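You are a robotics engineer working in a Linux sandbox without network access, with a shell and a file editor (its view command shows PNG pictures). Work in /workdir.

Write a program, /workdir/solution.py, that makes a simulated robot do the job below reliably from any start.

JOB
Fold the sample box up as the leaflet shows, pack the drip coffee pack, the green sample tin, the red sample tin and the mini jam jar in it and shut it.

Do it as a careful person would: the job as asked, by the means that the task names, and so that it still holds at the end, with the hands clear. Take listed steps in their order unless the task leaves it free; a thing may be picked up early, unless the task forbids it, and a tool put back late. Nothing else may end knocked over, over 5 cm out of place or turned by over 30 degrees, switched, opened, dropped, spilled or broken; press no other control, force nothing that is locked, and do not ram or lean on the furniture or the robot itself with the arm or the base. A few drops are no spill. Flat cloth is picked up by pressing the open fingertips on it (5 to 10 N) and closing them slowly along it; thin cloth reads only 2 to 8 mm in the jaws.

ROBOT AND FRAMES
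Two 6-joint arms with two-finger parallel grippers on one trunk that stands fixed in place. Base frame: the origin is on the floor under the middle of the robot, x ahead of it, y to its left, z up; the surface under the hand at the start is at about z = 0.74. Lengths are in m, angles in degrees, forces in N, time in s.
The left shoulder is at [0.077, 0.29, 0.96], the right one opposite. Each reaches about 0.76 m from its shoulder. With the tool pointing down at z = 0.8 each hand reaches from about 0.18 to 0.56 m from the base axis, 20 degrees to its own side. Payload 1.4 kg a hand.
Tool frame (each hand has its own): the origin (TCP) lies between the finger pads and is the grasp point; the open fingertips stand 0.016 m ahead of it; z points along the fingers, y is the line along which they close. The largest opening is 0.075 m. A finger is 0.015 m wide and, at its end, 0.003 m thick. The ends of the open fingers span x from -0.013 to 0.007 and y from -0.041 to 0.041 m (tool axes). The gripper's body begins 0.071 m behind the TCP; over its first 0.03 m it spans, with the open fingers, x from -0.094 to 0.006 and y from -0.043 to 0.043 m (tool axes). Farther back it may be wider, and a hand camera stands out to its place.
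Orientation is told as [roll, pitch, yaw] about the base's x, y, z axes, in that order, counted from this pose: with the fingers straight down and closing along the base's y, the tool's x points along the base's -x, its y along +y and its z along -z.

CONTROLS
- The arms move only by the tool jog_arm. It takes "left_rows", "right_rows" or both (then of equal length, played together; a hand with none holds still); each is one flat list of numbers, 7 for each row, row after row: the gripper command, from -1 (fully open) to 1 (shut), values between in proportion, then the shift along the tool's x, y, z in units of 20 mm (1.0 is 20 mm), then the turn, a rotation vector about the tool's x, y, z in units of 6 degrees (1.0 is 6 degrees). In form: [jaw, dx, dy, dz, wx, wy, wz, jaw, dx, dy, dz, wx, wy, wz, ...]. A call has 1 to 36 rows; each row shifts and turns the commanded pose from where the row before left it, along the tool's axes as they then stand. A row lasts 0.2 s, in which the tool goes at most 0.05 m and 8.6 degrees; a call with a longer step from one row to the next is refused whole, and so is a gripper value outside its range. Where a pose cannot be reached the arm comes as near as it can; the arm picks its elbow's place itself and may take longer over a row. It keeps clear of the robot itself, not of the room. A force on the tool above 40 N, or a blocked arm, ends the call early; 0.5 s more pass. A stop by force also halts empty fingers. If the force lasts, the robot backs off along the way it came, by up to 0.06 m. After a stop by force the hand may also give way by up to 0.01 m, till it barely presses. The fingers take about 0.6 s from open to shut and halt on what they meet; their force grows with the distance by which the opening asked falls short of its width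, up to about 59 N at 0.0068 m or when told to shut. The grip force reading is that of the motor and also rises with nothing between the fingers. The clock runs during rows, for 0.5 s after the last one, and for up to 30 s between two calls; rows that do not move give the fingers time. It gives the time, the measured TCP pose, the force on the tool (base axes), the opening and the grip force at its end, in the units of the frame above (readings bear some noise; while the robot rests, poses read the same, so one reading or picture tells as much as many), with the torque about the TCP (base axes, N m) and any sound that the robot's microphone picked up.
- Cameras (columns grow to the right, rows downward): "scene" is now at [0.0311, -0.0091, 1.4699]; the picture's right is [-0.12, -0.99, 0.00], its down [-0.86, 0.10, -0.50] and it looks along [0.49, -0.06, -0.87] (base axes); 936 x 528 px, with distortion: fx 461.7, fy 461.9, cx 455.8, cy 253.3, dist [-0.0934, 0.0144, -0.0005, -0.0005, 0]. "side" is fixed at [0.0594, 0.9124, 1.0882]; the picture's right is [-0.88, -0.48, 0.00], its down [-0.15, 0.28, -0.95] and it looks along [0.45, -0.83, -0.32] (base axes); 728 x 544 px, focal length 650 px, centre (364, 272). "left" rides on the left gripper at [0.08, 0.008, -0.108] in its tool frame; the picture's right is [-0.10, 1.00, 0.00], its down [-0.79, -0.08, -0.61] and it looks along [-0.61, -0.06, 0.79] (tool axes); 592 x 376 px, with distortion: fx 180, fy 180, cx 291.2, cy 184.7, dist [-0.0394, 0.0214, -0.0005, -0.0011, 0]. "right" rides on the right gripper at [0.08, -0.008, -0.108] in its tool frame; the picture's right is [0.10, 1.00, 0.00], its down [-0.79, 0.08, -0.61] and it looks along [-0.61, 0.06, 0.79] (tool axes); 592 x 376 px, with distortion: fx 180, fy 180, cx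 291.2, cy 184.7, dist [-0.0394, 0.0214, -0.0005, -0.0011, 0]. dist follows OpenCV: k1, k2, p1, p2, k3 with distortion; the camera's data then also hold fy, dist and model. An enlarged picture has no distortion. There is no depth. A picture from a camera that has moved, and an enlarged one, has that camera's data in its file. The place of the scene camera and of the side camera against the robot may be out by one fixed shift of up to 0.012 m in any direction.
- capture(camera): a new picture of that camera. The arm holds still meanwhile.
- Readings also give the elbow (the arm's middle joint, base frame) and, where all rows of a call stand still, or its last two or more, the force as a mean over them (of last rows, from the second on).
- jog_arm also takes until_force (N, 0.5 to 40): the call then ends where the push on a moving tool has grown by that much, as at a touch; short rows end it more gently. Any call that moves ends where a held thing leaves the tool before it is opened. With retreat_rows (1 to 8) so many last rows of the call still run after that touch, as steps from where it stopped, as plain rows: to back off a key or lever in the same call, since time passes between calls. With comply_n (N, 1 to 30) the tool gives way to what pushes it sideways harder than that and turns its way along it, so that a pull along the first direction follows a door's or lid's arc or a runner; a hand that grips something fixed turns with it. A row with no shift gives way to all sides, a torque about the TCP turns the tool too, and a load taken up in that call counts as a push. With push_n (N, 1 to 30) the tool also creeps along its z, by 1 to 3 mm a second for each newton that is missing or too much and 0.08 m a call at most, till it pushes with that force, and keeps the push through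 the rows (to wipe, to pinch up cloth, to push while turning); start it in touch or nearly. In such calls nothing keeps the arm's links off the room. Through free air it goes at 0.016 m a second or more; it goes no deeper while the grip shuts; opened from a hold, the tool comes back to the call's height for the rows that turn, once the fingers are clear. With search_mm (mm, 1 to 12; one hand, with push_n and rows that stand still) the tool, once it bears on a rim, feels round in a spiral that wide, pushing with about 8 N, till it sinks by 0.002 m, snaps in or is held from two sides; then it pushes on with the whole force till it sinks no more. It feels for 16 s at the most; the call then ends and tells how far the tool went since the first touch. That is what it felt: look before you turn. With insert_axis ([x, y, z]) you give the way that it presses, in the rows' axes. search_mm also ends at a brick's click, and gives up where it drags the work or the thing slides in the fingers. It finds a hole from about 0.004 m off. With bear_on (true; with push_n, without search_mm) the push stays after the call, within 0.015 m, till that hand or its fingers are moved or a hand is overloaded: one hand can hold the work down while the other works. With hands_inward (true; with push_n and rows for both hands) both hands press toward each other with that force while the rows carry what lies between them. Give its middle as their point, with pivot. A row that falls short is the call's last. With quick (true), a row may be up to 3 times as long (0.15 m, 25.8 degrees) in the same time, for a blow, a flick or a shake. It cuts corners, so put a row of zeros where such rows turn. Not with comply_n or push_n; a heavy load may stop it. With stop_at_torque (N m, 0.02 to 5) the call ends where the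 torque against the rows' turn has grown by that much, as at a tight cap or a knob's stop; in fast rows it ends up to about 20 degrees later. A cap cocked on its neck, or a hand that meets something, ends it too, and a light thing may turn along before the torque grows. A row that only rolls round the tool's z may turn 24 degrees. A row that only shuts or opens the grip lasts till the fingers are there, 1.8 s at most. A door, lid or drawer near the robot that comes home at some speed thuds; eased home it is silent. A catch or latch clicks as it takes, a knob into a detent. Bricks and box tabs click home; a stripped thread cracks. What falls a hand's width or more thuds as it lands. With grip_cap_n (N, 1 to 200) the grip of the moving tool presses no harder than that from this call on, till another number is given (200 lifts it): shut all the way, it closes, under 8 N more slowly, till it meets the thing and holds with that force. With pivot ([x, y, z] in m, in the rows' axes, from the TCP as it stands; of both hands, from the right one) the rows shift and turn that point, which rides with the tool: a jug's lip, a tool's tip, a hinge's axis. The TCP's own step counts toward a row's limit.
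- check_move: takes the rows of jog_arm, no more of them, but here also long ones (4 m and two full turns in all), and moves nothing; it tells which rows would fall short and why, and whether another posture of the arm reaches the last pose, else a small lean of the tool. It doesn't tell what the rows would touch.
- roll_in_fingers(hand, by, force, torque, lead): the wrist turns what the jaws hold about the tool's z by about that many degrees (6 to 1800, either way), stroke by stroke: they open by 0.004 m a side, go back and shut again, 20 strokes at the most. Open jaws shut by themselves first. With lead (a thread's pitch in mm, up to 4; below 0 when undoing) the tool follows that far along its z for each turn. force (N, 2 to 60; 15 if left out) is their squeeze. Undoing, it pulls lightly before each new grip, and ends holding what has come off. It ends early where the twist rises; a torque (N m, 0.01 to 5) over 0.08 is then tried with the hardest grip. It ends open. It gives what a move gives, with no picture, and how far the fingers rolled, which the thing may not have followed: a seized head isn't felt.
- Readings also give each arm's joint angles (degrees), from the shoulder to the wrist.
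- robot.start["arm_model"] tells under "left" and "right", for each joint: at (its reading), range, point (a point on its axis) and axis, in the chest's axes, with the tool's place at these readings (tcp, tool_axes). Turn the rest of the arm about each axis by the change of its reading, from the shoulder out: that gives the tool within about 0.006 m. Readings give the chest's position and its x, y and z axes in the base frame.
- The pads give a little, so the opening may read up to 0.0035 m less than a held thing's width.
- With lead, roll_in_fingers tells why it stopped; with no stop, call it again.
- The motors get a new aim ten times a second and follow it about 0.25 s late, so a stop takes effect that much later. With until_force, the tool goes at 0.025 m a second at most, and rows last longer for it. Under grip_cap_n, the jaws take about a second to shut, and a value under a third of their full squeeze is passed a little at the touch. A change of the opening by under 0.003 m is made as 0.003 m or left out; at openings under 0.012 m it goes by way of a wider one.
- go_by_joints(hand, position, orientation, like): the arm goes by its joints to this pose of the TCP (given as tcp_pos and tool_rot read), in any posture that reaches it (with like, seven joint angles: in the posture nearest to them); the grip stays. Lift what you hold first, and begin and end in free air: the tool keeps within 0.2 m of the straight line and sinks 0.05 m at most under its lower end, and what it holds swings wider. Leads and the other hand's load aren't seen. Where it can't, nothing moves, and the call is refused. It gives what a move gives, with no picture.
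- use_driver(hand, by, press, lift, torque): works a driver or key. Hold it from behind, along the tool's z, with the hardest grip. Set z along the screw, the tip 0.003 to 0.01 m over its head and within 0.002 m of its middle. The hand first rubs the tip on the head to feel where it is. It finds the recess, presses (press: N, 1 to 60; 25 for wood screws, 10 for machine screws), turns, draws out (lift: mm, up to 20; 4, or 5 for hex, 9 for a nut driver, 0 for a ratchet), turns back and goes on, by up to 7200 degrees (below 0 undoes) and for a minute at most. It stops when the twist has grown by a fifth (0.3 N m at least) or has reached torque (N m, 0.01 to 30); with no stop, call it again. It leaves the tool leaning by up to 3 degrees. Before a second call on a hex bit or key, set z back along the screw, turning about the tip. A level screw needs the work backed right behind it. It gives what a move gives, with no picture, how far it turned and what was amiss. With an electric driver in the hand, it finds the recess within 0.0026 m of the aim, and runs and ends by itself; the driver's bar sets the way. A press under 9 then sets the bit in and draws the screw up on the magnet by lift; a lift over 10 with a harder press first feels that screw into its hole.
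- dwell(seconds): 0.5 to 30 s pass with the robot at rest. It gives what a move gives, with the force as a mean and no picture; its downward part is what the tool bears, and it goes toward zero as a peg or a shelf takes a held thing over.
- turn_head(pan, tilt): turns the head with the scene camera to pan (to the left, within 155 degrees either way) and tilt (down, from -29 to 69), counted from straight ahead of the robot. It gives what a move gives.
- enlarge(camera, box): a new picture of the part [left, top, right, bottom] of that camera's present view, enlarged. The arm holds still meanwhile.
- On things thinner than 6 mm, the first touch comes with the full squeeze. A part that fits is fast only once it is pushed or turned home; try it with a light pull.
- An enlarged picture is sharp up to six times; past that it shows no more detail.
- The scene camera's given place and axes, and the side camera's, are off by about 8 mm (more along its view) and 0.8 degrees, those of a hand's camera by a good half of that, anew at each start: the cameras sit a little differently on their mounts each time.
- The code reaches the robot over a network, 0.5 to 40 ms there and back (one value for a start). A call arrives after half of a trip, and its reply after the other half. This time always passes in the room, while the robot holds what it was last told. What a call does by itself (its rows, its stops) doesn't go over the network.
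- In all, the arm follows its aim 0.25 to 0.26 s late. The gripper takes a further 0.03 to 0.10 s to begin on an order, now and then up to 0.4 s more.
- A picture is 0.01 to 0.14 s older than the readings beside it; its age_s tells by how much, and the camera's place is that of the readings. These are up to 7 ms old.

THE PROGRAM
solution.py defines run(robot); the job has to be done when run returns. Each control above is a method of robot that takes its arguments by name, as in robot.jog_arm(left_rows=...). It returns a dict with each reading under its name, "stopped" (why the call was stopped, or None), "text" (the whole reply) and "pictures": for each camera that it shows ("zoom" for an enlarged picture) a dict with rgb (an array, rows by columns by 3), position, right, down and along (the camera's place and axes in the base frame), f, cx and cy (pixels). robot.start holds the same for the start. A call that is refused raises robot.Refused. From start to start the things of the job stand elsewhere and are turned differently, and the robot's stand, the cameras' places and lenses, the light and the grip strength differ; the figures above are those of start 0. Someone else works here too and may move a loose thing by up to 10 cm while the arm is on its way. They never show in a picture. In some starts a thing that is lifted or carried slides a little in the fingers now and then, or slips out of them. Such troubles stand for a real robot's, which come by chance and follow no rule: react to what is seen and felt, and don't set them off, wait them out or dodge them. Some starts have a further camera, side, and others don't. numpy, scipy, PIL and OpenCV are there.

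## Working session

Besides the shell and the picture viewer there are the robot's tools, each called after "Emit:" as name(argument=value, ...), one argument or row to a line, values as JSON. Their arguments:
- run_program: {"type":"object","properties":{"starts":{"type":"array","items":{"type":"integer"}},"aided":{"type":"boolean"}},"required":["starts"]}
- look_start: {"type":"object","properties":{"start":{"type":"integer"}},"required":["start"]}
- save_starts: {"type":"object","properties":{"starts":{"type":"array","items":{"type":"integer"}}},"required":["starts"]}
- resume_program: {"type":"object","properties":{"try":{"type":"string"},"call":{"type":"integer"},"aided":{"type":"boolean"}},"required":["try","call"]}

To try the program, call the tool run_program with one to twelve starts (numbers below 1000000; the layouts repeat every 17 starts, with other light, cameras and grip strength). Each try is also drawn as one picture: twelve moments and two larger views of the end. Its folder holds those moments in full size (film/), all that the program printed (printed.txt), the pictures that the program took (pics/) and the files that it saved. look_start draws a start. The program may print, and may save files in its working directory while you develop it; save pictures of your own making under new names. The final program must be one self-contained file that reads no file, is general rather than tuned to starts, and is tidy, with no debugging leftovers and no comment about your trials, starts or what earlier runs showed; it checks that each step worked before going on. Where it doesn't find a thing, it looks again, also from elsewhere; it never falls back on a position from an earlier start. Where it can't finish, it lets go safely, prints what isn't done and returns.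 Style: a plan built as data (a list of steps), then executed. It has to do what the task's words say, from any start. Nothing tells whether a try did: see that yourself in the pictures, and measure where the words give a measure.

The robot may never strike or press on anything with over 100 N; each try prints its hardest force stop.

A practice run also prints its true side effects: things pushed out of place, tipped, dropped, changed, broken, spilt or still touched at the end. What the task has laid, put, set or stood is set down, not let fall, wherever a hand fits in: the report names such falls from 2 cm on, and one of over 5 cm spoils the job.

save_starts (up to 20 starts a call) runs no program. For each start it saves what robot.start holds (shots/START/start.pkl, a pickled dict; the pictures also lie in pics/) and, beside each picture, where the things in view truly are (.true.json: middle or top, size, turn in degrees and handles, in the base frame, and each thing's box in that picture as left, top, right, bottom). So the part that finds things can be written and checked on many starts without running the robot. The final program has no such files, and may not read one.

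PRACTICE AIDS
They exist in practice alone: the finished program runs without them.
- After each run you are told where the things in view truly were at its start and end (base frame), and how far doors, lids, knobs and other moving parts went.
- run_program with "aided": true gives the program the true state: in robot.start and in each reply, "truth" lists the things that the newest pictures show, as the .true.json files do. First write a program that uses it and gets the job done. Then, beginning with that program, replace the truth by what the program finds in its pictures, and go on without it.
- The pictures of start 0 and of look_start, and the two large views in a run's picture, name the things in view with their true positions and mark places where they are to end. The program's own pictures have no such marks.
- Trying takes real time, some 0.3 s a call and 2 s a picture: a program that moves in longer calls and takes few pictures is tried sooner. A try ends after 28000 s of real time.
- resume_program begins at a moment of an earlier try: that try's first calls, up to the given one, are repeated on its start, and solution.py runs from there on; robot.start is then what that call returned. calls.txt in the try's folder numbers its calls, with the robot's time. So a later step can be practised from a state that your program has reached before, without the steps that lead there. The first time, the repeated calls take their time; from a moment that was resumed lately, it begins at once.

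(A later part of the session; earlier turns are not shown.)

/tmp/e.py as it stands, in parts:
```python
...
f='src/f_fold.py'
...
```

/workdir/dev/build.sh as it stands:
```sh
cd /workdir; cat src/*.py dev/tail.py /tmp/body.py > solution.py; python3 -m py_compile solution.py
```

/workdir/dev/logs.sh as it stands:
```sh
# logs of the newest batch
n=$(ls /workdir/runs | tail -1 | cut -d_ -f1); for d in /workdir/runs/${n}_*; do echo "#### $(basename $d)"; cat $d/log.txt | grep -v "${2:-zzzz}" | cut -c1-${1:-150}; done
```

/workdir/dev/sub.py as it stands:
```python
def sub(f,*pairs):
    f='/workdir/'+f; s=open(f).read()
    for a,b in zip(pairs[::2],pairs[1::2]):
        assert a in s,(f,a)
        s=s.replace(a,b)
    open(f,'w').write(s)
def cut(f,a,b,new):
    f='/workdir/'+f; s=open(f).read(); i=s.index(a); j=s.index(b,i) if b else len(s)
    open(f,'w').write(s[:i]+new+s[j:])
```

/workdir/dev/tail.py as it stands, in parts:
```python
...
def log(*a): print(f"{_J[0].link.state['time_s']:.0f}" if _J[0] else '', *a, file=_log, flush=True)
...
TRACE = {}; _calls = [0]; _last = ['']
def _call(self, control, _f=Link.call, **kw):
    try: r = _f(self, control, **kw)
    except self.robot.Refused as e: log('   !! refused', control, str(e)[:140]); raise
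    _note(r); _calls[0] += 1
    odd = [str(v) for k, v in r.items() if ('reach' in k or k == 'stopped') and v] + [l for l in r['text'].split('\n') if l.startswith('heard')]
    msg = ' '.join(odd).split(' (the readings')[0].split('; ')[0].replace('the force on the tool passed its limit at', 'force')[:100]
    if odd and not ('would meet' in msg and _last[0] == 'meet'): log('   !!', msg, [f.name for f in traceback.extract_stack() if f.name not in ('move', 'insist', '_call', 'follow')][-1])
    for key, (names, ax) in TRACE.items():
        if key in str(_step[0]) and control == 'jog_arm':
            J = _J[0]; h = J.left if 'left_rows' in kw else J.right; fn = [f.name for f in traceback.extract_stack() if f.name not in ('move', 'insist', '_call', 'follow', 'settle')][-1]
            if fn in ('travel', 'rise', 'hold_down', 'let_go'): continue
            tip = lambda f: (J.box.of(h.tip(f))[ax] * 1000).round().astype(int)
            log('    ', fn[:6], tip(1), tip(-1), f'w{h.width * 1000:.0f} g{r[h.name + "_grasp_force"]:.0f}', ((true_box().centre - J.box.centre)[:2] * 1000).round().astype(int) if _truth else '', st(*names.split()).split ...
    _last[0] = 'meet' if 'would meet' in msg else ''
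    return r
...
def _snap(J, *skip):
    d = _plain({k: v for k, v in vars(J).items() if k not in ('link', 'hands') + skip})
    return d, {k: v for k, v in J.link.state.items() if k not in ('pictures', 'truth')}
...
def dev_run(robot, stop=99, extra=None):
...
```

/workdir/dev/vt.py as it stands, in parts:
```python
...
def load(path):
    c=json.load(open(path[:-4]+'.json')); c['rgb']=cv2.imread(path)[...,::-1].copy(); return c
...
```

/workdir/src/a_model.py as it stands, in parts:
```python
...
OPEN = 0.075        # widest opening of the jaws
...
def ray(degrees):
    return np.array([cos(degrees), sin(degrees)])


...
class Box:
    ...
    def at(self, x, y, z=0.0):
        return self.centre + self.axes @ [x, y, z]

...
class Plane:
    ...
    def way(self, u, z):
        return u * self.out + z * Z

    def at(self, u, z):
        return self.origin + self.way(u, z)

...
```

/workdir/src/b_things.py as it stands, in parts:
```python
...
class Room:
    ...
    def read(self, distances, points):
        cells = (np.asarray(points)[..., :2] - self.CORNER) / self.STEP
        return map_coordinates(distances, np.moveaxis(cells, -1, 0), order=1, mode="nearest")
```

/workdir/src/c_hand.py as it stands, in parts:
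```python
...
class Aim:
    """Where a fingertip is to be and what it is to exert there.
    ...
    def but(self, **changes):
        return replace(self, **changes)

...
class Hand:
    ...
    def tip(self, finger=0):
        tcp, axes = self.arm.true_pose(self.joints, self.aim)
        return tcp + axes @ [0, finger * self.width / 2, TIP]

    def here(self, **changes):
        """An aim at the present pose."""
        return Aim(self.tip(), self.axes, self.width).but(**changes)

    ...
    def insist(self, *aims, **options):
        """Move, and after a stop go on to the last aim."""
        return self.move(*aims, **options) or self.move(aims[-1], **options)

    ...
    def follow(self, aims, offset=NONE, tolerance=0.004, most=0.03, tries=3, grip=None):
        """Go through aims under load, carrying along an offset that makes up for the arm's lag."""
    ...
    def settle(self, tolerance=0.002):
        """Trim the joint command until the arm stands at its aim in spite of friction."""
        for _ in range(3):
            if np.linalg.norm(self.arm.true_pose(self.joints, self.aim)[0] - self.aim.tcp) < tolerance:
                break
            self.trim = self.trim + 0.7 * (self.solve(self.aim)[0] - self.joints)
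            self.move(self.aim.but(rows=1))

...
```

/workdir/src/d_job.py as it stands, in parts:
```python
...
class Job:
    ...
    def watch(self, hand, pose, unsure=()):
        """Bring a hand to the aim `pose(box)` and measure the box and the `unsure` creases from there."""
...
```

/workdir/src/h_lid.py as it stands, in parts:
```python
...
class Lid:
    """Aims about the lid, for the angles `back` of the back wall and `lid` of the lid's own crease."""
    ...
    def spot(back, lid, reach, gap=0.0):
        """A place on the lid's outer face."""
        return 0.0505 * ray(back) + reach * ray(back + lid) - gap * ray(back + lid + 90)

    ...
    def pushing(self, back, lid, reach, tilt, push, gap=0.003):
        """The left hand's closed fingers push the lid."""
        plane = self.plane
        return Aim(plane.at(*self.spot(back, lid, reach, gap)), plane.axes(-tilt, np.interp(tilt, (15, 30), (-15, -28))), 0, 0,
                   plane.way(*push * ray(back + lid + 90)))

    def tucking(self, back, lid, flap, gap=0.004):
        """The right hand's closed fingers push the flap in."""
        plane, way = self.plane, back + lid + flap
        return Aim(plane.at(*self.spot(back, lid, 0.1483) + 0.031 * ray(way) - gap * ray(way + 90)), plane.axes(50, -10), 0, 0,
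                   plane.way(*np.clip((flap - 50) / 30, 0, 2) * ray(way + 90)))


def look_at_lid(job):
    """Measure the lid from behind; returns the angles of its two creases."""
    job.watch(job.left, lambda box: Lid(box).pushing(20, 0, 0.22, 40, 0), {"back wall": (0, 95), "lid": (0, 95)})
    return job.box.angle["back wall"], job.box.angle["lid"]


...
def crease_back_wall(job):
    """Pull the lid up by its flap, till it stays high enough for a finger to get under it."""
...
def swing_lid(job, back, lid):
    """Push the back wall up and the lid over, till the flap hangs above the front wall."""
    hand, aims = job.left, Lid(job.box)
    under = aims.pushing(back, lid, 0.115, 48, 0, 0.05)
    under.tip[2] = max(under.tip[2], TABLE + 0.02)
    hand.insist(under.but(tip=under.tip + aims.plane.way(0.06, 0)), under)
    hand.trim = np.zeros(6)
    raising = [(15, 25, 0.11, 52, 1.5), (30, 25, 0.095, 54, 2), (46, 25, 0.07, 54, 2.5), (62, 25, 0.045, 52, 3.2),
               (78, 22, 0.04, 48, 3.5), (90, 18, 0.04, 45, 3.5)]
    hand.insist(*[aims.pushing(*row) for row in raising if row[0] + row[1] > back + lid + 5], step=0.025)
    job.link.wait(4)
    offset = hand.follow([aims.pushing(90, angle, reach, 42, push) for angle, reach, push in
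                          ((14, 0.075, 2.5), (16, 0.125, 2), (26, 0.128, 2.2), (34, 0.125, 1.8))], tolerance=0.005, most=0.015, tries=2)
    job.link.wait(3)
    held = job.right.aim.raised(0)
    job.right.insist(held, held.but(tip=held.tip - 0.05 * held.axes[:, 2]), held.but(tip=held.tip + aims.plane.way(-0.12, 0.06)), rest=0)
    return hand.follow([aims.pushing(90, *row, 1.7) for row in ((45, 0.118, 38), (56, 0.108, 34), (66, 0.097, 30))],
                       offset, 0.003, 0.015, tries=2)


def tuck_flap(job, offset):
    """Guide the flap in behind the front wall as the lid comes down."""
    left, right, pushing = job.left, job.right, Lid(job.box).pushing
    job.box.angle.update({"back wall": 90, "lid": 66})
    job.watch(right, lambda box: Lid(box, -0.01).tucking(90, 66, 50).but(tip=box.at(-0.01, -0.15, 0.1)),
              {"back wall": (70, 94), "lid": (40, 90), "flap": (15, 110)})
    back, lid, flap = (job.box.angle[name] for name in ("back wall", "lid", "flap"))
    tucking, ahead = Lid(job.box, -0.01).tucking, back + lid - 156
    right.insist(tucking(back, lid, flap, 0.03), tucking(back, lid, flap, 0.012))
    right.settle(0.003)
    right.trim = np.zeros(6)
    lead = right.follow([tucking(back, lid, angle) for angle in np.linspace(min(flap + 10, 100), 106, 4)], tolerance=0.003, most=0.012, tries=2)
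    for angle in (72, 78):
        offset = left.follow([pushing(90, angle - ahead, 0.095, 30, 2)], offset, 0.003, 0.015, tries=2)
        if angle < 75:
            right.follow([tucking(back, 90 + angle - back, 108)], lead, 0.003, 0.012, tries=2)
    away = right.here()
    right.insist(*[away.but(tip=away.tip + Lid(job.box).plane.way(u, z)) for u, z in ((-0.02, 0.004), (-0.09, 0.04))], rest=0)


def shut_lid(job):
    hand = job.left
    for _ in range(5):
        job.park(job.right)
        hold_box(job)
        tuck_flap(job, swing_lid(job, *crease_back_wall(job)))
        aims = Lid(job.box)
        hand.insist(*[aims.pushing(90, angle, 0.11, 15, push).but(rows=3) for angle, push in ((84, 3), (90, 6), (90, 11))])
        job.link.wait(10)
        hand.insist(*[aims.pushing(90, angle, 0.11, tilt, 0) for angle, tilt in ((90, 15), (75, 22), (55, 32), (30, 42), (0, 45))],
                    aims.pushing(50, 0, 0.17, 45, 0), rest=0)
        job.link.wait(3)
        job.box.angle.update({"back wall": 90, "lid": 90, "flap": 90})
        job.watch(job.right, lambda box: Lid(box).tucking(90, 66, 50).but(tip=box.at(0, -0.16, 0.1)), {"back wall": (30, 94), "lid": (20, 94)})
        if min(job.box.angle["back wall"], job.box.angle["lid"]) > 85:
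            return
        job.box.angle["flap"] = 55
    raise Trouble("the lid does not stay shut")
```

Emit:
resume_program(
  try="110_start3",
  call=627,
  aided=true,
)

```text
start 3: the program ran to its end; ended at 1047 s after 150 calls; force stops 0; side effects: none; picture: runs/112_start3/film.png
truly, at the start (base frame, m): sample box middle [0.406, 0.128, 0.741], turned 39.0 degrees; drip coffee pack middle [0.535, -0.156, 0.754], turned 20.0 degrees; sample box inside top [0.405, 0.13, 0.743], turned 39.0 degrees; sample tin middle [0.346, -0.12, 0.754], turned -13.0 degrees; sample tin middle [0.267, -0.307, 0.754], turned 89.0 degrees; mini jam jar middle [0.428, -0.258, 0.757], turned -130.0 degrees; sample box left side middle [0.319, 0.059, 0.741], turned to 0.0 degrees (shut 90.0, open 0.0); sample box left back ear middle [0.254, 0.14, 0.741], turned to 0.0 degrees (shut 90.0, open 0.0); sample box left front ear middle [0.385, -0.023, 0.741], turned to -0.0 degrees (shut 90.0, open 0.0); sample box back wall middle [0.341, 0.21, 0.741], turned to -0.0 degrees (shut 90.0, open 0.0); sample box left lid wing middle [0.198, 0.226, 0.741], turned to 0.0 degrees (shut 90.0, open 0.0); sample box front wall middle [0.471, 0.047, 0.741], turned to -0.0 degrees (shut 90.0, open 0.0); sample box wall top middle [0.489, 0.025, 0.741], turned to -0.0 degrees (shut 90.0, open 0.0); sample box inner wall middle [0.507, 0.003, 0.741], turned to 0.0 degrees (shut 90.0, open 0.0); sample box lid middle [0.279, 0.287, 0.741], turned to 0.0 degrees (shut 90.0, open 0.0); sample box right side middle [0.493, 0.198, 0.741], turned to 0.0 degrees (shut 90.0, open 0.0)
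truly, at the end (base frame, m): sample box middle [0.391, 0.072, 0.741], turned -16.0 degrees; drip coffee pack middle [0.368, 0.111, 0.757], turned -16.0 degrees; sample box inside top [0.392, 0.074, 0.743], turned -16.0 degrees; sample tin middle [0.349, 0.054, 0.758], turned -15.0 degrees; sample tin middle [0.418, 0.039, 0.758], turned 118.0 degrees; mini jam jar middle [0.441, 0.096, 0.76], turned -101.0 degrees; sample box wall top middle [0.37, -0.001, 0.792], turned to 80.5 degrees (shut 90.0, open 0.0); sample box front wall middle [0.369, -0.004, 0.767], turned to 89.5 degrees (shut 90.0, open 0.0); sample box inner wall middle [0.371, 0.003, 0.768], turned to 98.6 degrees (shut 90.0, open 0.0); sample box lid middle [0.417, 0.159, 0.852], turned to 53.3 degrees (shut 90.0, open 0.0); sample box lid flap middle [0.408, 0.128, 0.939], turned to 26.1 degrees (shut 90.0, open 0.0); sample box left lid wing middle [0.331, 0.164, 0.85], turned to 85.9 degrees (shut 90.0, open 0.0); sample box right lid wing middle [0.49, 0.117, 0.85], turned to 89.4 degrees (shut 90.0, open 0.0); sample box back wall middle [0.418, 0.163, 0.761], turned to 51.8 degrees (shut 90.0, open 0.0); sample box left side middle [0.308, 0.097, 0.767], turned to 89.4 degrees (shut 90.0, open 0.0); sample box right side middle [0.474, 0.048, 0.767], turned to 89.5 degrees (shut 90.0, open 0.0)
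truly, parts that move: sample box left side turns from 90 (shut) to 0 (open) degrees: 0 at the start, 0 to 89.6 on the way, 89.4 at the end; sample box left back ear turns from 90 (shut) to 0 (open) degrees: 0 at the start, 0 to 95.1 on the way, 89.7 at the end; sample box left front ear turns from 90 (shut) to 0 (open) degrees: -0 at the start, -0 to 89.6 on the way, 89.6 at the end; sample box back wall turns from 90 (shut) to 0 (open) degrees: -0 at the start, -0 to 90.7 on the way, 51.8 at the end; sample box left lid wing turns from 90 (shut) to 0 (open) degrees: 0 at the start, 0 to 145.3 on the way, 85.9 at the end; sample box front wall turns from 90 (shut) to 0 (open) degrees: -0 at the start, -0 to 90 on the way, 89.5 at the end; sample box wall top turns from 90 (shut) to 0 (open) degrees: -0 at the start, -0 to 80.5 on the way, 80.5 at the end; sample box inner wall turns from 90 (shut) to 0 (open) degrees: 0 at the start, 0 to 98.6 on the way, 98.6 at the end
```

```bash
cd /workdir && sh dev/logs.sh 200 | sed -n '3,100p' | sed 's/  */ /g'
```

```text
844 == 18 pack the coffee pack (call 627, real 147) [0.387 0.065 y-14 t0 L=90 R=90 LFe=90 RFe=90 LBe=95 RBe=96 F=90 T=80 I=99 Fl=56 LW=86 RW=90]
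850 coffee pack 0.88 [ 526.1 -258. ] moved [0.5 1.5] err [-3.9 3. ] z0.754 t0
861 fit [ 0.1 -1.2] 0 err [-2.6 2.5] -0.2 T=74/80 (0.1s)
873 fit [0.8 2.2] -0 err [-1.8 4.7] -0.2 LBe=95/88 (0.1s)
873 == 19 pack the green tin (call 653, real 176) [0.387 0.065 y-14 t0 L=90 R=90 LFe=90 RFe=90 LBe=88 RBe=96 F=90 T=80 I=99 Fl=56 LW=86 RW=90]
876 green tin 1.00 [ 340. -241.5] moved [ 0. -1.5] err [73. 65.5] z0.754 t0
877 green tin 1.00 [ 340. -241.] moved [0. 0.5] err [73. 66.] z0.754 t0
886 fit [-1.3 -4.3] -0 err [-3.1 0.4] -0.2 T=74/80 (0.6s)
897 fit [1.2 3.5] -0 err [-1.8 3.9] -0.3 (0.1s)
897 == 20 pack the red tin (call 674, real 200) [0.387 0.065 y-14 t0 L=90 R=90 LFe=90 RFe=90 LBe=88 RBe=96 F=90 T=80 I=99 Fl=56 LW=86 RW=90]
912 fit [-1.1 1.1] 0 err [-2.9 5. ] -0.3 (0.1s)
920 fit [1.2 0.4] 0 err [-1.7 5.4] -0.3 (0.1s)
920 == 21 pack the jam jar (call 694, real 223) [0.387 0.065 y-14 t0 L=90 R=90 LFe=90 RFe=90 LBe=88 RBe=96 F=90 T=80 I=99 Fl=56 LW=86 RW=90]
935 fit [0.6 1.7] 0 err [-1.1 7.1] -0.2 (0.1s)
945 fit [ 0.5 -1.4] -0 err [-0.7 5.8] -0.3 T=74/80 (0.1s)
945 == 22 shut the lid (call 715, real 247) [0.387 0.065 y-14 t0 L=90 R=90 LFe=90 RFe=90 LBe=88 RBe=96 F=90 T=80 I=99 Fl=56 LW=86 RW=90]
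953 fit [-3.3 -3.4] 0 err [-3.9 2.4] -0.2 T=74/80 (0.1s)
963 fit [-0.9 2.3] 0 err [-4.8 4.7] -0.1 B=-0/0 Lid=1/-0 (0.8s)
989 fit [0.9 2.8] -0 err [-3.9 7.5] -0.4 B=26/26 Lid=-0/11 Fl=55/47 (0.8s)
1014 fit [-0.4 -4.6] 0 err [-4.3 3. ] -0.4 B=90/91 Lid=67/66 Fl=45/48 (0.7s)
1047 fit [4.1 8.5] -2 err [-4.2 4.4] -0.3 B=93/52 Lid=86/53 Fl=90/26 (2.2s)
1047 == 23 end (call 777, real 370) [0.391 0.072 y-16 t0 L=89 R=90 LFe=90 RFe=90 LBe=90 RBe=96 F=90 T=80 I=99 B=52 Lid=53 Fl=26 LW=86 RW=89]
```

View /workdir/runs/112_start3/film.png

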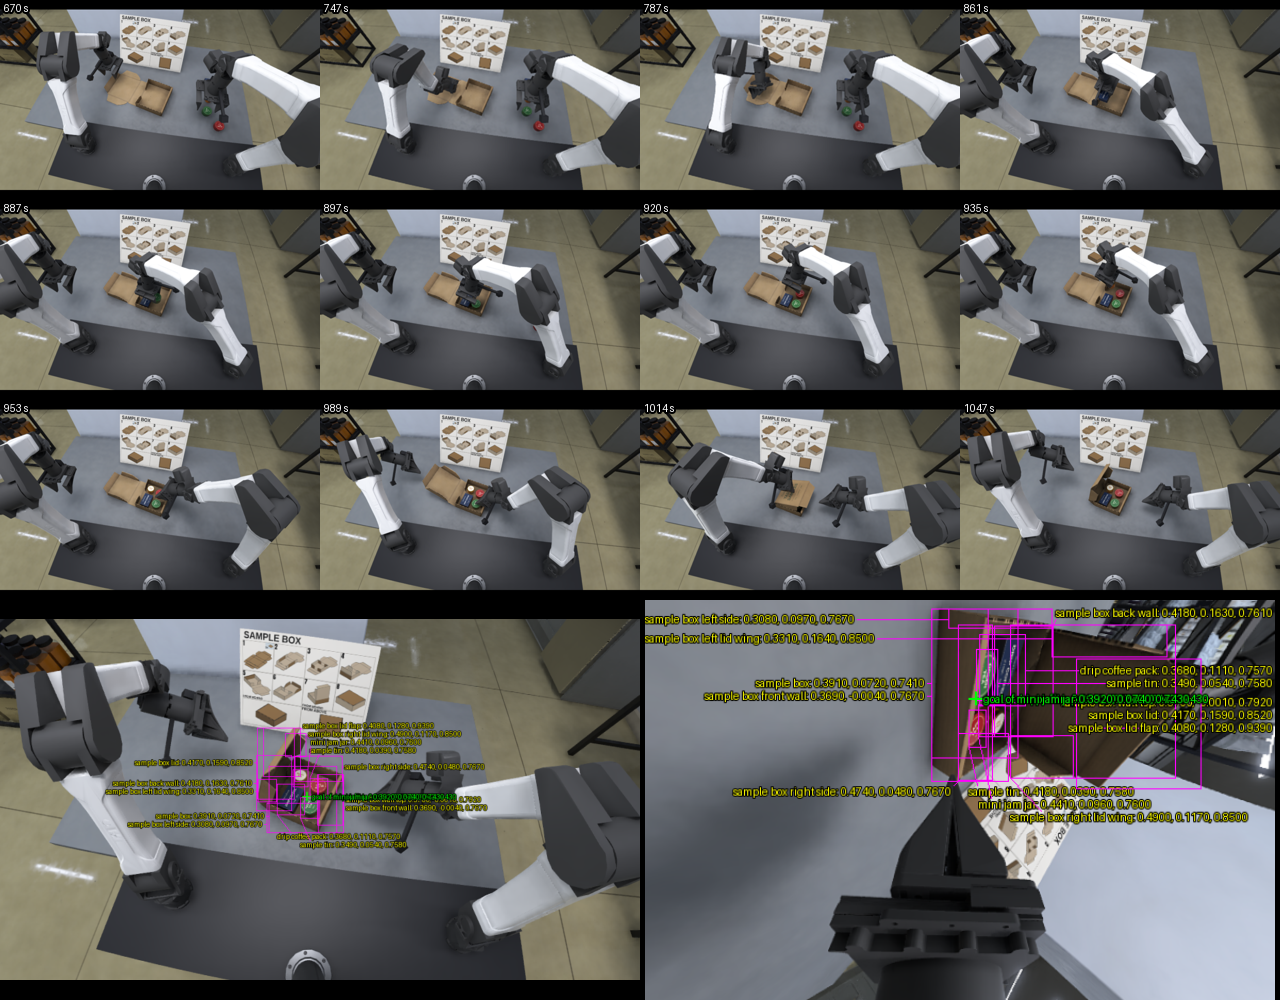

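```bash
cd /workdir && cat > /tmp/body.py <<'EOF'
TRACE['shut the lid']=('B Lid Fl LW RW',[0,1,2])
def run(robot): dev_run(robot)
EOF
sh dev/build.sh; cat src/b_sight.py
```

```text
# --------------------------------------------------------------------------- pictures

class View:
    """A picture, its camera, and colour measures that are taken against the table's."""

    def __init__(self, picture, table=None):
        self.rgb = cv2.GaussianBlur(np.asarray(picture["rgb"], np.float32), (0, 0), 0.7)
        self.eye = np.array(picture["position"], float)
        self.axes = Rotation.from_matrix(np.c_[picture["right"], picture["down"], picture["along"]]).as_matrix()
        self.focal = np.array([picture["f"], picture.get("fy", picture["f"])])
        self.middle = np.array([picture["cx"], picture["cy"]]) - 0.5
        self.dist = picture.get("dist", np.zeros(5))
        self.size = np.array(self.rgb.shape[1::-1])
        self.free = np.ones(self.rgb.shape[:2], np.uint8)
        self.table = table
        self.sway = (0.001, 0.4)    # how far the camera may be from its pose, m and degrees

    def project(self, points):
        """Pixel places of points; those behind the camera fall far outside."""
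        local = (np.asarray(points) - self.eye) @ self.axes
        depth = np.maximum(local[..., 2], 0.2 * np.linalg.norm(local, axis=-1))
        x, y = local[..., 0] / depth, local[..., 1] / depth
        k1, k2, p1, p2, k3 = self.dist
        r = x * x + y * y
        gain = 1 + r * (k1 + r * (k2 + r * k3))
        flat = np.stack([x * gain + 2 * p1 * x * y + p2 * (r + 2 * x * x),
                         y * gain + p1 * (r + 2 * y * y) + 2 * p2 * x * y], -1)
        return np.where((local[..., 2] < depth)[..., None], -9e3, flat * self.focal + self.middle)

    @staticmethod
    def read(image, pixels, order=1):
        return map_coordinates(image, [pixels[..., 1], pixels[..., 0]], order=order, cval=0)

    def hide(self, points, margin=7):
        """Leave out the part of the picture that the hull of these points covers."""
        pixels = self.project(points)
        pixels = pixels[pixels[:, 0] > -9e3].round().astype(np.int32)
        if len(pixels):
            cv2.fillConvexPoly(self.free, cv2.convexHull(pixels), 0)
            cv2.polylines(self.free, [cv2.convexHull(pixels)], True, 0, 2 * margin)

    def classify(self):
        """Tell card, bare table, and ground (table or floor) apart."""
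        if self.table is None:
            self.table = self.table_colour()
        self.colour = self.rgb / self.table.astype(np.float32)
        red, green, blue = np.moveaxis(self.colour, -1, 0)
        self.light = self.colour.mean(-1) + 0.02
        self.warm = np.minimum(red - blue, 2.6 * (red - green))
        hue = (red - blue) / self.light
        self.card = ((hue > 0.42) & (red - green > 0.17 * self.light) & (green > 1.08 * blue)
                     & (green > 0.5 * red) & (self.free > 0)).astype(np.uint8)
        self.bare = ((np.abs(hue) < 0.17) & (np.abs(red + blue - 2 * green) < 0.2 * self.light)
                     & (self.light > 0.5) & (self.light < 1.42) & (self.free > 0)).astype(np.uint8)
        floor = (np.abs(red - green) < 0.12 * self.light) & (self.light > 0.3) & (self.light < 1.42)
        self.ground = (self.bare | floor & (self.free > 0)).astype(np.uint8)
        return self

    def table_colour(self):
        """The commonest bluish grey on the table top before the robot."""
        pixels = self.project(table_grid((0.28, 0.55), (-0.35, 0.55), 0.006)).reshape(-1, 2)
        pixels = pixels[self.read(self.free, pixels, 0) > 0].round().astype(int)
        colours = self.rgb[pixels[:, 1], pixels[:, 0]] + 1
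        tones = np.log(np.c_[colours[:, 0] / colours[:, 2], colours.mean(1) ** 0.25])
        usable = (tones[:, 0] < 0.12) & (colours.mean(1) > 0.45 * np.percentile(colours.mean(1), 80))
        colours, tones = colours[usable], tones[usable]
        if len(colours) < 50:
            raise Trouble("the table is not in view")
        near = np.abs(tones[::max(1, len(tones) // 300), None] - tones).max(-1) < 0.04
        return np.median(colours[near[near.sum(1).argmax()]], 0)

    def from_above(self, image, grid):
        pixels = self.project(grid).astype(np.float32)
        return cv2.remap(image, pixels[..., 0], pixels[..., 1], cv2.INTER_LINEAR)

    def on_plane(self, points, height=TABLE):
        """Where points appear on a level plane."""
        return self.eye + (points - self.eye) * ((height - self.eye[2]) / (points[..., 2:] - self.eye[2]))

    def nudge(self, shift, spin):
        self.eye = self.eye + shift
        self.axes = twist(spin) @ self.axes


def table_grid(xs, ys, step, height=TABLE):
    return np.stack(np.meshgrid(np.arange(*xs, step), np.arange(*ys, step), [height], indexing="ij"), -1)[:, :, 0]


class Edges:
    """The edges of the box model that a view should show, and the picture across them."""

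    def __init__(self, view, box, ignore=()):
        self.view, self.frames = view, box.frames()
        keep = ~np.isin(RIM[0], [NAMES.index(n) for n in ignore])
        index, place, normal = (a[keep] for a in RIM)
        axes, shift = self.frames[0][index], self.frames[1][index]
        place = np.einsum("nij,nj->ni", axes, place) + shift
        normal = np.einsum("nij,nj->ni", axes, normal)
        sight = unit(view.eye - place)
        face = axes[:, :, 2] * np.sign(dot(axes[:, :, 2], sight))[:, None]
        tangent = np.cross(face, normal)
        away = unit(np.cross(tangent, sight))
        away *= np.sign(dot(away, normal))[:, None]
        before, _ = first_hit(self.frames, view.eye, place - 0.003 * normal + HALF * face, index)
        behind, other = first_hit(self.frames, view.eye, place + 0.004 * away, index)
        level = np.abs(dot(self.frames[0][other, :, 2], face)) > 0.95
        place = place + HALF * face * (dot(normal, sight) < 0)[:, None]
        pixel = view.project(place)
        along = view.project(place + 0.001 * tangent) - pixel
        across = unit(along)[:, ::-1] * [1, -1]
        across *= np.sign(dot(across, view.project(place + 0.001 * away) - pixel))[:, None]
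        keep = ((before > 0) & (behind > -0.008) & ~(level & (behind < 0.012))
                & (view.read(view.free, pixel + 4 * across, 0) > 0) & (view.read(view.free, pixel - 4 * across, 0) > 0))
        self.index, self.place, self.pixel, self.across = index[keep], place[keep], pixel[keep], across[keep]
        self.outer = np.isinf(behind[keep])
        self.weight = np.clip(np.linalg.norm(along[keep], axis=1) / 0.7, 0.05, 1)

    def strength(self, reach):
        """How much the picture looks like each edge, at half-pixel offsets across it."""
        view = self.view
        offsets = np.arange(-reach - 3, reach + 3.1, 0.5)
        line = self.pixel[:, None] + offsets[:, None] * self.across[:, None]
        side = 1.8 * self.across[:, None, ::-1] * [1, -1]
        warm = sum(view.read(view.warm, line + k * side) for k in (-1, 0, 1)) / 3
        card, ground = view.read(view.card, line, 0), view.read(view.ground, line, 0)
        inner, outer = warm[:, 3:-9], warm[:, 9:-3]
        contrast = (inner - outer) / (np.maximum(np.maximum(inner, outer), 0) + 0.12)
        to_ground = contrast * (card[:, :-12] | card[:, 3:-9] | card[:, 5:-7]) * ground[:, 12:]
        to_card = 1.6 * np.abs(contrast) * card[:, :-12] * card[:, 12:]
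        known = (card | ground)[:, [len(offsets) // 2 - 6, len(offsets) // 2 + 6]].all(1)
        return offsets[6:-6], np.where(self.outer[:, None], to_ground, to_card), known

    def match(self, reach):
        """Offset in pixels of the likeliest edge for each point, and whether there is one."""
        offsets, strength, known = self.strength(reach)
        best = np.clip((strength * (1 - 0.4 * (offsets / (reach + 1)) ** 2)).argmax(1), 1, len(offsets) - 2)
        low, peak, high = (strength[np.arange(len(best)), best + k] for k in (-1, 0, 1))
        fine = np.clip((low - high) / (2 * np.minimum(low - 2 * peak + high, -1e-6)), -1, 1)
        return offsets[best] + 0.5 * fine, peak > 0.2, known

    def gradient(self):
        """Change of each edge's offset with the place of its point."""
        return np.stack([dot(self.view.project(self.place + 1e-4 * d) - self.pixel, self.across)
                         for d in np.eye(3)], 1) / 1e-4


def agreement(view, box, ignore=()):
    """A score for how well the model explains the view; it counts edge points."""
    edges = Edges(view, box, ignore)
    _, strength, known = edges.strength(1.5)
    score = (edges.weight * known) @ (np.minimum(strength.max(1) / 0.4, 1) - 0.45)
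    keep = ~np.isin(FACES[0], [NAMES.index(n) for n in ignore])
    index, place = (a[keep] for a in FACES)
    place = np.einsum("nij,nj->ni", edges.frames[0][index], place) + edges.frames[1][index]
    return score - 0.7 * view.read(view.ground, view.project(place), 0).sum()


def refine(views, box, reaches, slide=0.03, bend=None, ignore=()):
    """Fit the box's place, the cameras' poses and the creases named in `bend` to the edges.

    `slide`, each view's `sway` and the values of `bend` tell how uncertain they are; `reaches`
    are the distances (mm) over which edges are sought, round by round.  Returns for each
    view the share of the expected edges that were found, and their number."""
    bend = bend or {}
    sways = [[view.sway[0]] * 3 + [np.radians(view.sway[1])] * 3 for view in views]
    spread = np.r_[slide, slide, 8 * slide, np.radians(list(bend.values())), np.ravel(sways)]
    total = np.zeros(len(spread))
    for reach in reaches:
        blocks = []
        for k, view in enumerate(views):
            edges = Edges(view, box, ignore)
            pixels = max(2, round(0.001 * reach * view.focal[0] / np.linalg.norm(box.centre - view.eye)))
            offset, found, known = edges.match(pixels)
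            grad = edges.gradient()
            columns = [grad[:, :2], np.cross(edges.place - box.centre, grad)[:, 2:]]
            for name in bend:
                axes, shift = (f[NAMES.index(name)] for f in edges.frames)
                lever = edges.place - axes @ PANELS[name].hinge - shift
                moved = np.isin(edges.index, [NAMES.index(n) for n in carried_by(name)])
                columns.append((moved * (np.cross(lever, grad) @ axes @ PANELS[name].axis))[:, None])
            own = -np.c_[grad, np.cross(edges.place - view.eye, grad)]
            columns += [own * (i == k) for i in range(len(views))]
            blocks.append((np.hstack(columns) * spread, offset, found * edges.weight * np.where(edges.outer, 0.3, 0.06),
                           np.full(len(offset), pixels), edges.outer & known, edges.outer & found, np.full(len(offset), k)))
        jacobian, offset, trust, pixels, known, found, source = (np.concatenate(part) for part in zip(*blocks))
        step = np.zeros(len(spread))
        for share in np.geomspace(1, 1 / 6, 6):
            weight = trust / (1 + ((offset - jacobian @ step) / np.maximum(0.7, share * pixels)) ** 2)
            step = np.linalg.solve(jacobian.T @ (weight[:, None] * jacobian) + np.eye(len(step)),
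                                   jacobian.T @ (weight * offset) - total)
        found &= np.abs(offset - jacobian @ step) < 1.5
        total += step
        place, creases, cameras = np.split(step * spread, [3, 3 + len(bend)])
        box.centre[:2] += place[:2]
        box.yaw += np.degrees(place[2])
        for name, change in zip(bend, creases):
            box.angle[name] += np.degrees(change)
        for view, change in zip(views, cameras.reshape(-1, 6)):
            view.nudge(change[:3], change[3:])
    counts = np.bincount(source[found], minlength=len(views))
    return counts / np.maximum(np.bincount(source[known | found], minlength=len(views)), 1), counts


def search_box(view, box, yaws, reach=1.0, step=0.004):
    """Find the box by its silhouette, within `reach` of where it was thought to be."""
    grid = table_grid((-0.1, 0.95), (-0.5, 0.95), step)
    evidence = view.from_above(view.card.astype(np.float32) - view.bare, grid)
    distance = np.linalg.norm((grid - box.centre)[..., :2], axis=-1)
    half = int(0.36 / step)
    best = (-np.inf,)
    for yaw in yaws:
        trial = Box(box.centre, yaw, box.angle)
        shape = np.zeros((2 * half + 1,) * 2, np.float32)
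        for outline in trial.outlines():
            cells = (view.on_plane(outline) - box.centre)[:, 1::-1] / step + half
            cv2.fillConvexPoly(shape, (cells * 16).round().astype(np.int32), 1, shift=4)
        pattern = 1.6 * shape - 0.6 * cv2.dilate(shape, np.ones((9, 9)))
        score = cv2.filter2D(evidence, -1, pattern, borderType=cv2.BORDER_CONSTANT) / np.abs(pattern).sum()
        score -= 0.1 * distance + (distance > reach)
        cell = np.unravel_index(score.argmax(), score.shape)
        best = max(best, (score[cell], yaw, tuple(grid[cell])))
    box.yaw, box.centre[:2] = best[1], best[2][:2]


def fit_box(views, box, unsure):
    """The box as the views show it, or None.  `unsure` gives the range of each crease that may have moved."""
    loose = [n for name in unsure for n in carried_by(name)]
    bend = {name: 8 if name in unsure else 3 for name in NAMES[1:] if name in unsure or box.angle[name] > 12}
    cameras, fits = [(view.eye, view.axes) for view in views], []
    for reach in (0, 0.05, 0.25):
        trial = box.copy()
        for view, camera in zip(views, cameras):
            view.eye, view.axes = camera
        if reach:
            search_box(views[0], trial, box.yaw + np.linspace(-1, 1, 21) * (10 + 140 * reach), reach)
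        refine(views[:1], trial, (22, 14, 8), ignore=loose)
        refine(views, trial, (8, 5, 3), ignore=loose)
        for name in list(unsure) * min(2, len(unsure)):
            angles = np.arange(*unsure[name], 4.0)
            trials = [Box(trial.centre, trial.yaw, {**trial.angle, name: angle}) for angle in angles]
            trial.angle[name] = angles[np.argmax([sum(agreement(view, t) for view in views) for t in trials])]
        shares, counts = refine(views, trial, (6, 4, 2, 2), bend=bend)
        share = (counts.sum() / np.maximum(counts / np.maximum(shares, 0.01), 1).sum())
        if share > 0.7 and counts.sum() > 50:
            fits.append((share * counts.sum(), reach, trial))
            if share > 0.82:
                break
    return max(fits)[2] if fits else None
```

Emit:
resume_program(
  try="112_start3",
  call=715,
  aided=true,
)

```text
start 3: the program ran to its end; ended at 1044 s after 59 calls; force stops 0; side effects: none; picture: runs/113_start3/film.png
truly, at the start (base frame, m): sample box middle [0.406, 0.128, 0.741], turned 39.0 degrees; drip coffee pack middle [0.535, -0.156, 0.754], turned 20.0 degrees; sample box inside top [0.405, 0.13, 0.743], turned 39.0 degrees; sample tin middle [0.346, -0.12, 0.754], turned -13.0 degrees; sample tin middle [0.267, -0.307, 0.754], turned 89.0 degrees; mini jam jar middle [0.428, -0.258, 0.757], turned -130.0 degrees; sample box left side middle [0.319, 0.059, 0.741], turned to 0.0 degrees (shut 90.0, open 0.0); sample box left back ear middle [0.254, 0.14, 0.741], turned to 0.0 degrees (shut 90.0, open 0.0); sample box left front ear middle [0.385, -0.023, 0.741], turned to -0.0 degrees (shut 90.0, open 0.0); sample box back wall middle [0.341, 0.21, 0.741], turned to -0.0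 degrees (shut 90.0, open 0.0); sample box left lid wing middle [0.198, 0.226, 0.741], turned to 0.0 degrees (shut 90.0, open 0.0); sample box front wall middle [0.471, 0.047, 0.741], turned to -0.0 degrees (shut 90.0, open 0.0); sample box wall top middle [0.489, 0.025, 0.741], turned to -0.0 degrees (shut 90.0, open 0.0); sample box inner wall middle [0.507, 0.003, 0.741], turned to 0.0 degrees (shut 90.0, open 0.0); sample box lid middle [0.279, 0.287, 0.741], turned to 0.0 degrees (shut 90.0, open 0.0); sample box right side middle [0.493, 0.198, 0.741], turned to 0.0 degrees (shut 90.0, open 0.0)
truly, at the end (base frame, m): sample box middle [0.39, 0.077, 0.741], turned -16.0 degrees; drip coffee pack middle [0.366, 0.116, 0.757], turned -16.0 degrees; sample box inside top [0.39, 0.078, 0.743], turned -16.0 degrees; sample tin middle [0.348, 0.058, 0.758], turned -14.0 degrees; sample tin middle [0.417, 0.043, 0.758], turned 118.0 degrees; mini jam jar middle [0.439, 0.101, 0.76], turned -100.0 degrees; sample box wall top middle [0.368, 0.004, 0.792], turned to 80.5 degrees (shut 90.0, open 0.0); sample box front wall middle [0.368, 0.0, 0.767], turned to 89.5 degrees (shut 90.0, open 0.0); sample box inner wall middle [0.37, 0.007, 0.768], turned to 98.6 degrees (shut 90.0, open 0.0); sample box lid middle [0.415, 0.164, 0.852], turned to 53.4 degrees (shut 90.0, open 0.0); sample box lid flap middle [0.406, 0.132, 0.939], turned to 26.1 degrees (shut 90.0, open 0.0); sample box left lid wing middle [0.329, 0.168, 0.85], turned to 85.9 degrees (shut 90.0, open 0.0); sample box right lid wing middle [0.488, 0.122, 0.85], turned to 89.4 degrees (shut 90.0, open 0.0); sample box back wall middle [0.416, 0.168, 0.761], turned to 51.9 degrees (shut 90.0, open 0.0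); sample box left back ear middle [0.355, 0.166, 0.767], turned to 88.4 degrees (shut 90.0, open 0.0); sample box right side middle [0.473, 0.052, 0.767], turned to 89.5 degrees (shut 90.0, open 0.0)
truly, parts that move: sample box left side turns from 90 (shut) to 0 (open) degrees: 0 at the start, 0 to 89.5 on the way, 89.4 at the end; sample box left back ear turns from 90 (shut) to 0 (open) degrees: 0 at the start, 0 to 95.1 on the way, 88.4 at the end; sample box left front ear turns from 90 (shut) to 0 (open) degrees: -0 at the start, -0 to 89.6 on the way, 89.6 at the end; sample box back wall turns from 90 (shut) to 0 (open) degrees: -0 at the start, -0 to 90.7 on the way, 51.9 at the end; sample box left lid wing turns from 90 (shut) to 0 (open) degrees: 0 at the start, 0 to 87.8 on the way, 85.9 at the end; sample box front wall turns from 90 (shut) to 0 (open) degrees: -0 at the start, -0 to 90 on the way, 89.5 at the end; sample box wall top turns from 90 (shut) to 0 (open) degrees: -0 at the start, -0 to 80.5 on the way, 80.5 at the end; sample box inner wall turns from 90 (shut) to 0 (open) degrees: 0 at the start, 0 to 98.6 on the way, 98.6 at the end
```

```bash
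cd /workdir && sh dev/logs.sh 200 | sed -n '4,100p' | sed 's/  */ /g' | sed 's/\] \[[^]]*\] w/] w/'
```

```text
953 fit [-3.5 -3.3] 0 err [-4.1 2.5] -0.2 T=74/80 (0.1s)
963 fit [-0.9 3. ] 0 err [-5.1 5.5] -0.1 T=74/80 B=-0/0 Lid=1/-0 (0.7s)
965 crease [ 1 325 51] w30 g0 [ 5 -5] 0 B=0 Lid=-0 Fl=56 LW=86 RW=90
966 crease [ 3 304 15] w30 g0 [ 5 -5] 0 B=0 Lid=-0 Fl=56 LW=86 RW=90
967 crease [ -1 302 11] w30 g0 [ 5 -5] 0 B=0 Lid=-0 Fl=56 LW=86 RW=90
971 crease [ 0 289 18] w3 g13 [ 5 -5] 0 B=0 Lid=-0 Fl=58 LW=86 RW=90
974 crease [ 3 139 206] w3 g13 [ 5 -5] 0 B=0 Lid=11 Fl=43 LW=86 RW=90
982 crease [ 0 293 179] w60 g0 [ 5 -5] 0 B=26 Lid=11 Fl=46 LW=86 RW=90
987 fit [1.5 0.6] -0 err [-3.6 6. ] -0.5 B=27/26 Lid=-2/11 Fl=55/46 (0.8s)
990 swing_ [ 0 253 24] w0 g42 [ 4 -6] 0 B=26 Lid=-0 Fl=46 LW=86 RW=90
993 swing_ [-2 70 88] w0 g43 [ 4 -6] 0 B=91 Lid=12 Fl=46 LW=86 RW=90
998 swing_ [ -2 62 121] w0 g42 [ 4 -6] 0 B=91 Lid=12 Fl=48 LW=86 RW=89
999 swing_ [ -2 46 171] w0 g42 [ 4 -6] 0 B=91 Lid=15 Fl=48 LW=86 RW=89
1000 swing_ [ 0 26 169] w0 g42 [ 4 -6] 0 B=91 Lid=24 Fl=48 LW=86 RW=89
1001 swing_ [ 0 11 160] w0 g42 [ 4 -6] 0 B=91 Lid=32 Fl=48 LW=86 RW=89
1007 swing_ [ -32 -144 97] w0 g42 [ 4 -6] 0 B=91 Lid=32 Fl=48 LW=86 RW=89
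1008 swing_ [ 1 -3 136] w0 g42 [ 4 -6] 0 B=91 Lid=44 Fl=48 LW=86 RW=89
1008 swing_ [ 2 -9 116] w0 g42 [ 4 -6] 0 B=91 Lid=54 Fl=48 LW=87 RW=89
1009 swing_ [ 1 -9 113] w0 g42 [ 4 -6] 0 B=91 Lid=55 Fl=48 LW=87 RW=89
1010 swing_ [ 0 -9 93] w0 g43 [ 4 -6] 0 B=91 Lid=66 Fl=48 LW=88 RW=89
1011 fit [-1.1 -4.7] 0 err [-4.8 1.4] -0.5 B=90/91 Lid=67/66 Fl=45/48 (0.7s)
1013 tuck_f [-12 -94 107] w0 g43 [ 5 -1] 0 B=91 Lid=66 Fl=48 LW=88 RW=89
1014 tuck_f [-10 -91 109] w0 g43 [ 5 -1] 0 B=91 Lid=66 Fl=48 LW=88 RW=89
1015 tuck_f [ -8 -87 96] w0 g42 [ 5 -1] 0 B=91 Lid=66 Fl=50 LW=88 RW=89
1016 tuck_f [ -8 -81 89] w0 g42 [ 5 -1] 0 B=91 Lid=66 Fl=66 LW=88 RW=89
1016 tuck_f [-12 -74 81] w0 g42 [4 4] 0 B=89 Lid=70 Fl=71 LW=88 RW=89
1017 tuck_f [-12 -66 77] w0 g42 [5 6] 0 B=86 Lid=74 Fl=79 LW=88 RW=89
1018 tuck_f [-1 -3 82] w0 g43 [5 7] 0 B=86 Lid=78 Fl=65 LW=88 RW=89
1018 tuck_f [-1 -3 81] w0 g43 [5 7] 0 B=86 Lid=79 Fl=64 LW=88 RW=89
1019 tuck_f [-10 -62 70] w0 g43 [ 7 10] 0 B=86 Lid=81 Fl=64 LW=88 RW=89
1020 tuck_f [ -8 -62 68] w0 g42 [ 8 12] 0 B=86 Lid=81 Fl=64 LW=88 RW=89
1021 tuck_f [-4 -7 74] w0 g42 [ 8 12] 0 B=89 Lid=82 Fl=57 LW=88 RW=89
1021 tuck_f [-4 -7 72] w0 g42 [ 8 12] 0 B=90 Lid=82 Fl=57 LW=88 RW=89
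1023 tuck_f [ -7 -150 107] w0 g42 [ 8 12] 0 B=90 Lid=82 Fl=57 LW=88 RW=89
1025 shut_l [ -1 -22 58] w0 g42 [ 8 12] 0 B=90 Lid=88 Fl=11 LW=88 RW=89
1039 shut_l [ -1 222 168] w0 g42 [ 8 11] 0 B=52 Lid=53 Fl=26 LW=86 RW=89
1044 fit [ 2. 14.] -2 err [-5.7 3.4] -0.0 B=93/52 Lid=86/53 Fl=90/26 (2.6s)
1044 == 23 end (call 774, real 209) [0.390 0.077 y-16 t0 L=89 R=90 LFe=90 RFe=90 LBe=88 RBe=96 F=90 T=80 I=99 B=52 Lid=53 Fl=26 LW=86 RW=89]
```

```bash
cd /workdir && cat >> dev/tail.py <<'EOF'
def mark(name):
    steps = pickle.load(open('steps.pkl', 'rb')); J = _J[0]
    steps.append(dict(step=steps[-1]['step'], name=name, job=_snap(J), truth=dict(_truth), call=_calls[0])); pickle.dump(steps, open('steps.pkl', 'wb'))
    log(f'-- {name} (call {_calls[0]})')
def marked(f):
    def g(*a, **k): mark(f.__name__); return f(*a, **k)
    return g
EOF
python3 - <<'EOF'
exec(open('/workdir/dev/sub.py').read())
sub('dev/tail.py',"log('    ', fn[:6], tip(1), tip(-1), f'w","log('    ', h.name[0], fn[:6], tip(1), tip(-1) if h.width > 0.002 else '', f'w")
cut('src/h_lid.py','    def tucking(self','def look_at_lid','''    def bracing(self, lid, tilt=None, brace=0):
        """The left hand's front finger holds the lid down while the other one backs the back wall."""
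        plane, front, back = self.plane, self.spot(90, lid, 0.062, 0.003), np.array([0.003, 0.038])
        u, z = back - front
        axes = plane.axes(np.degrees(np.arctan2(z, u)) if tilt is None else -tilt, -28)
        push = plane.way(-brace, 0)
        return Aim(plane.at(*front), axes, np.hypot(u, z) if brace else OPEN, -1,
                   plane.way(*3.5 * ray(lid + 180)) + push, np.cross(plane.way(u, z), push))

    def tucking(self, y, push=0, z=0.06):
        """The back of the right hand's closed fingers meets the flap's edge."""
        return Aim(self.plane.at(y - 0.079, z), self.plane.axes(17, -15), 0, 0, self.plane.way(push, 0))


''')
cut('src/h_lid.py','def tuck_flap','def shut_lid','''def tuck_flap(job):
    """Guide the flap in behind the front wall as the lid comes down."""
    left, right, aims = job.left, job.right, Lid(job.box)
    job.box.angle.update({"back wall": 90, "lid": 66})
    offset = left.follow([aims.bracing(66, 18).but(width=0), aims.bracing(66, 18), aims.bracing(66), aims.bracing(66, brace=2)],
                         tolerance=0.003, most=0.015, tries=2)
    job.watch(right, lambda box: Lid(box, -0.01).tucking(-0.14, z=0.09), {"back wall": (70, 94), "lid": (40, 90), "flap": (15, 110)})
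    ahead = job.box.angle["back wall"] + job.box.angle["lid"] - 156
    tucking = Lid(job.box, -0.01).tucking
    right.insist(tucking(-0.112))
    right.settle(0.003)
    right.trim = np.zeros(6)
    lead = right.follow([tucking(*row) for row in ((-0.096, 1), (-0.084, 2), (-0.074, 2.5), (-0.066, 2.5))], tolerance=0.003, most=0.012, tries=2)
    for angle in (72, 78):
        offset = left.follow([aims.bracing(angle - ahead, brace=2)], offset, 0.003, 0.015, tries=2)
        if angle < 75:
            right.follow([tucking(-0.066, 2.5)], lead, 0.003, 0.012, tries=2)
    away = right.here()
    right.insist(*[away.but(tip=away.tip + aims.plane.way(u, z)) for u, z in ((-0.02, 0.004), (-0.09, 0.04))], rest=0)
    left.insist(aims.bracing(82, 10))


''')
sub('src/h_lid.py','        tuck_flap(job, swing_lid(job, *crease_back_wall(job)))\n','        swing_lid(job, *crease_back_wall(job))\n        tuck_flap(job)\n',
 'return hand.follow([aims.pushing(90, *row, 1.7) for row in ((45, 0.118, 38), (56, 0.108, 34), (66, 0.097, 30))],\n                       offset','hand.follow([aims.pushing(90, *row, 1.7) for row in ((45, 0.118, 38), (56, 0.108, 34), (66, 0.097, 30))],\n                offset',
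 'Lid(box).tucking(90, 66, 50).but(tip=box.at(0, -0.16, 0.1))','Lid(box).tucking(-0.16, z=0.1)')
EOF
cat > /tmp/body.py <<'EOF'
TRACE['shut the lid']=('B Lid Fl',[1,2])
tuck_flap=marked(tuck_flap)
def run(robot): dev_run(robot)
EOF
sh dev/build.sh; sed -n '735,760p' runs/113_start3/calls.txt | tr '\n' ';'
```

```text
735 982.7 s go_by_joints;736 987.2 s jog_arm;737 987.2 s capture;738 987.3 s capture;739 989.8 s jog_arm;740 992.7 s jog_arm;741 997.2 s dwell;742 998.2 s jog_arm;743 999.3 s jog_arm;744 1000.2 s jog_arm;745 1000.9 s jog_arm;746 1004.5 s dwell;747 1006.6 s jog_arm;748 1007.5 s jog_arm;749 1008.4 s jog_arm;750 1009.2 s jog_arm;751 1010.1 s jog_arm;752 1011.0 s jog_arm;753 1011.0 s capture;754 1011.1 s capture;755 1013.2 s jog_arm;756 1014.1 s jog_arm;757 1014.8 s jog_arm;758 1015.5 s jog_arm;759 1016.3 s jog_arm;760 1017.0 s jog_arm;
```

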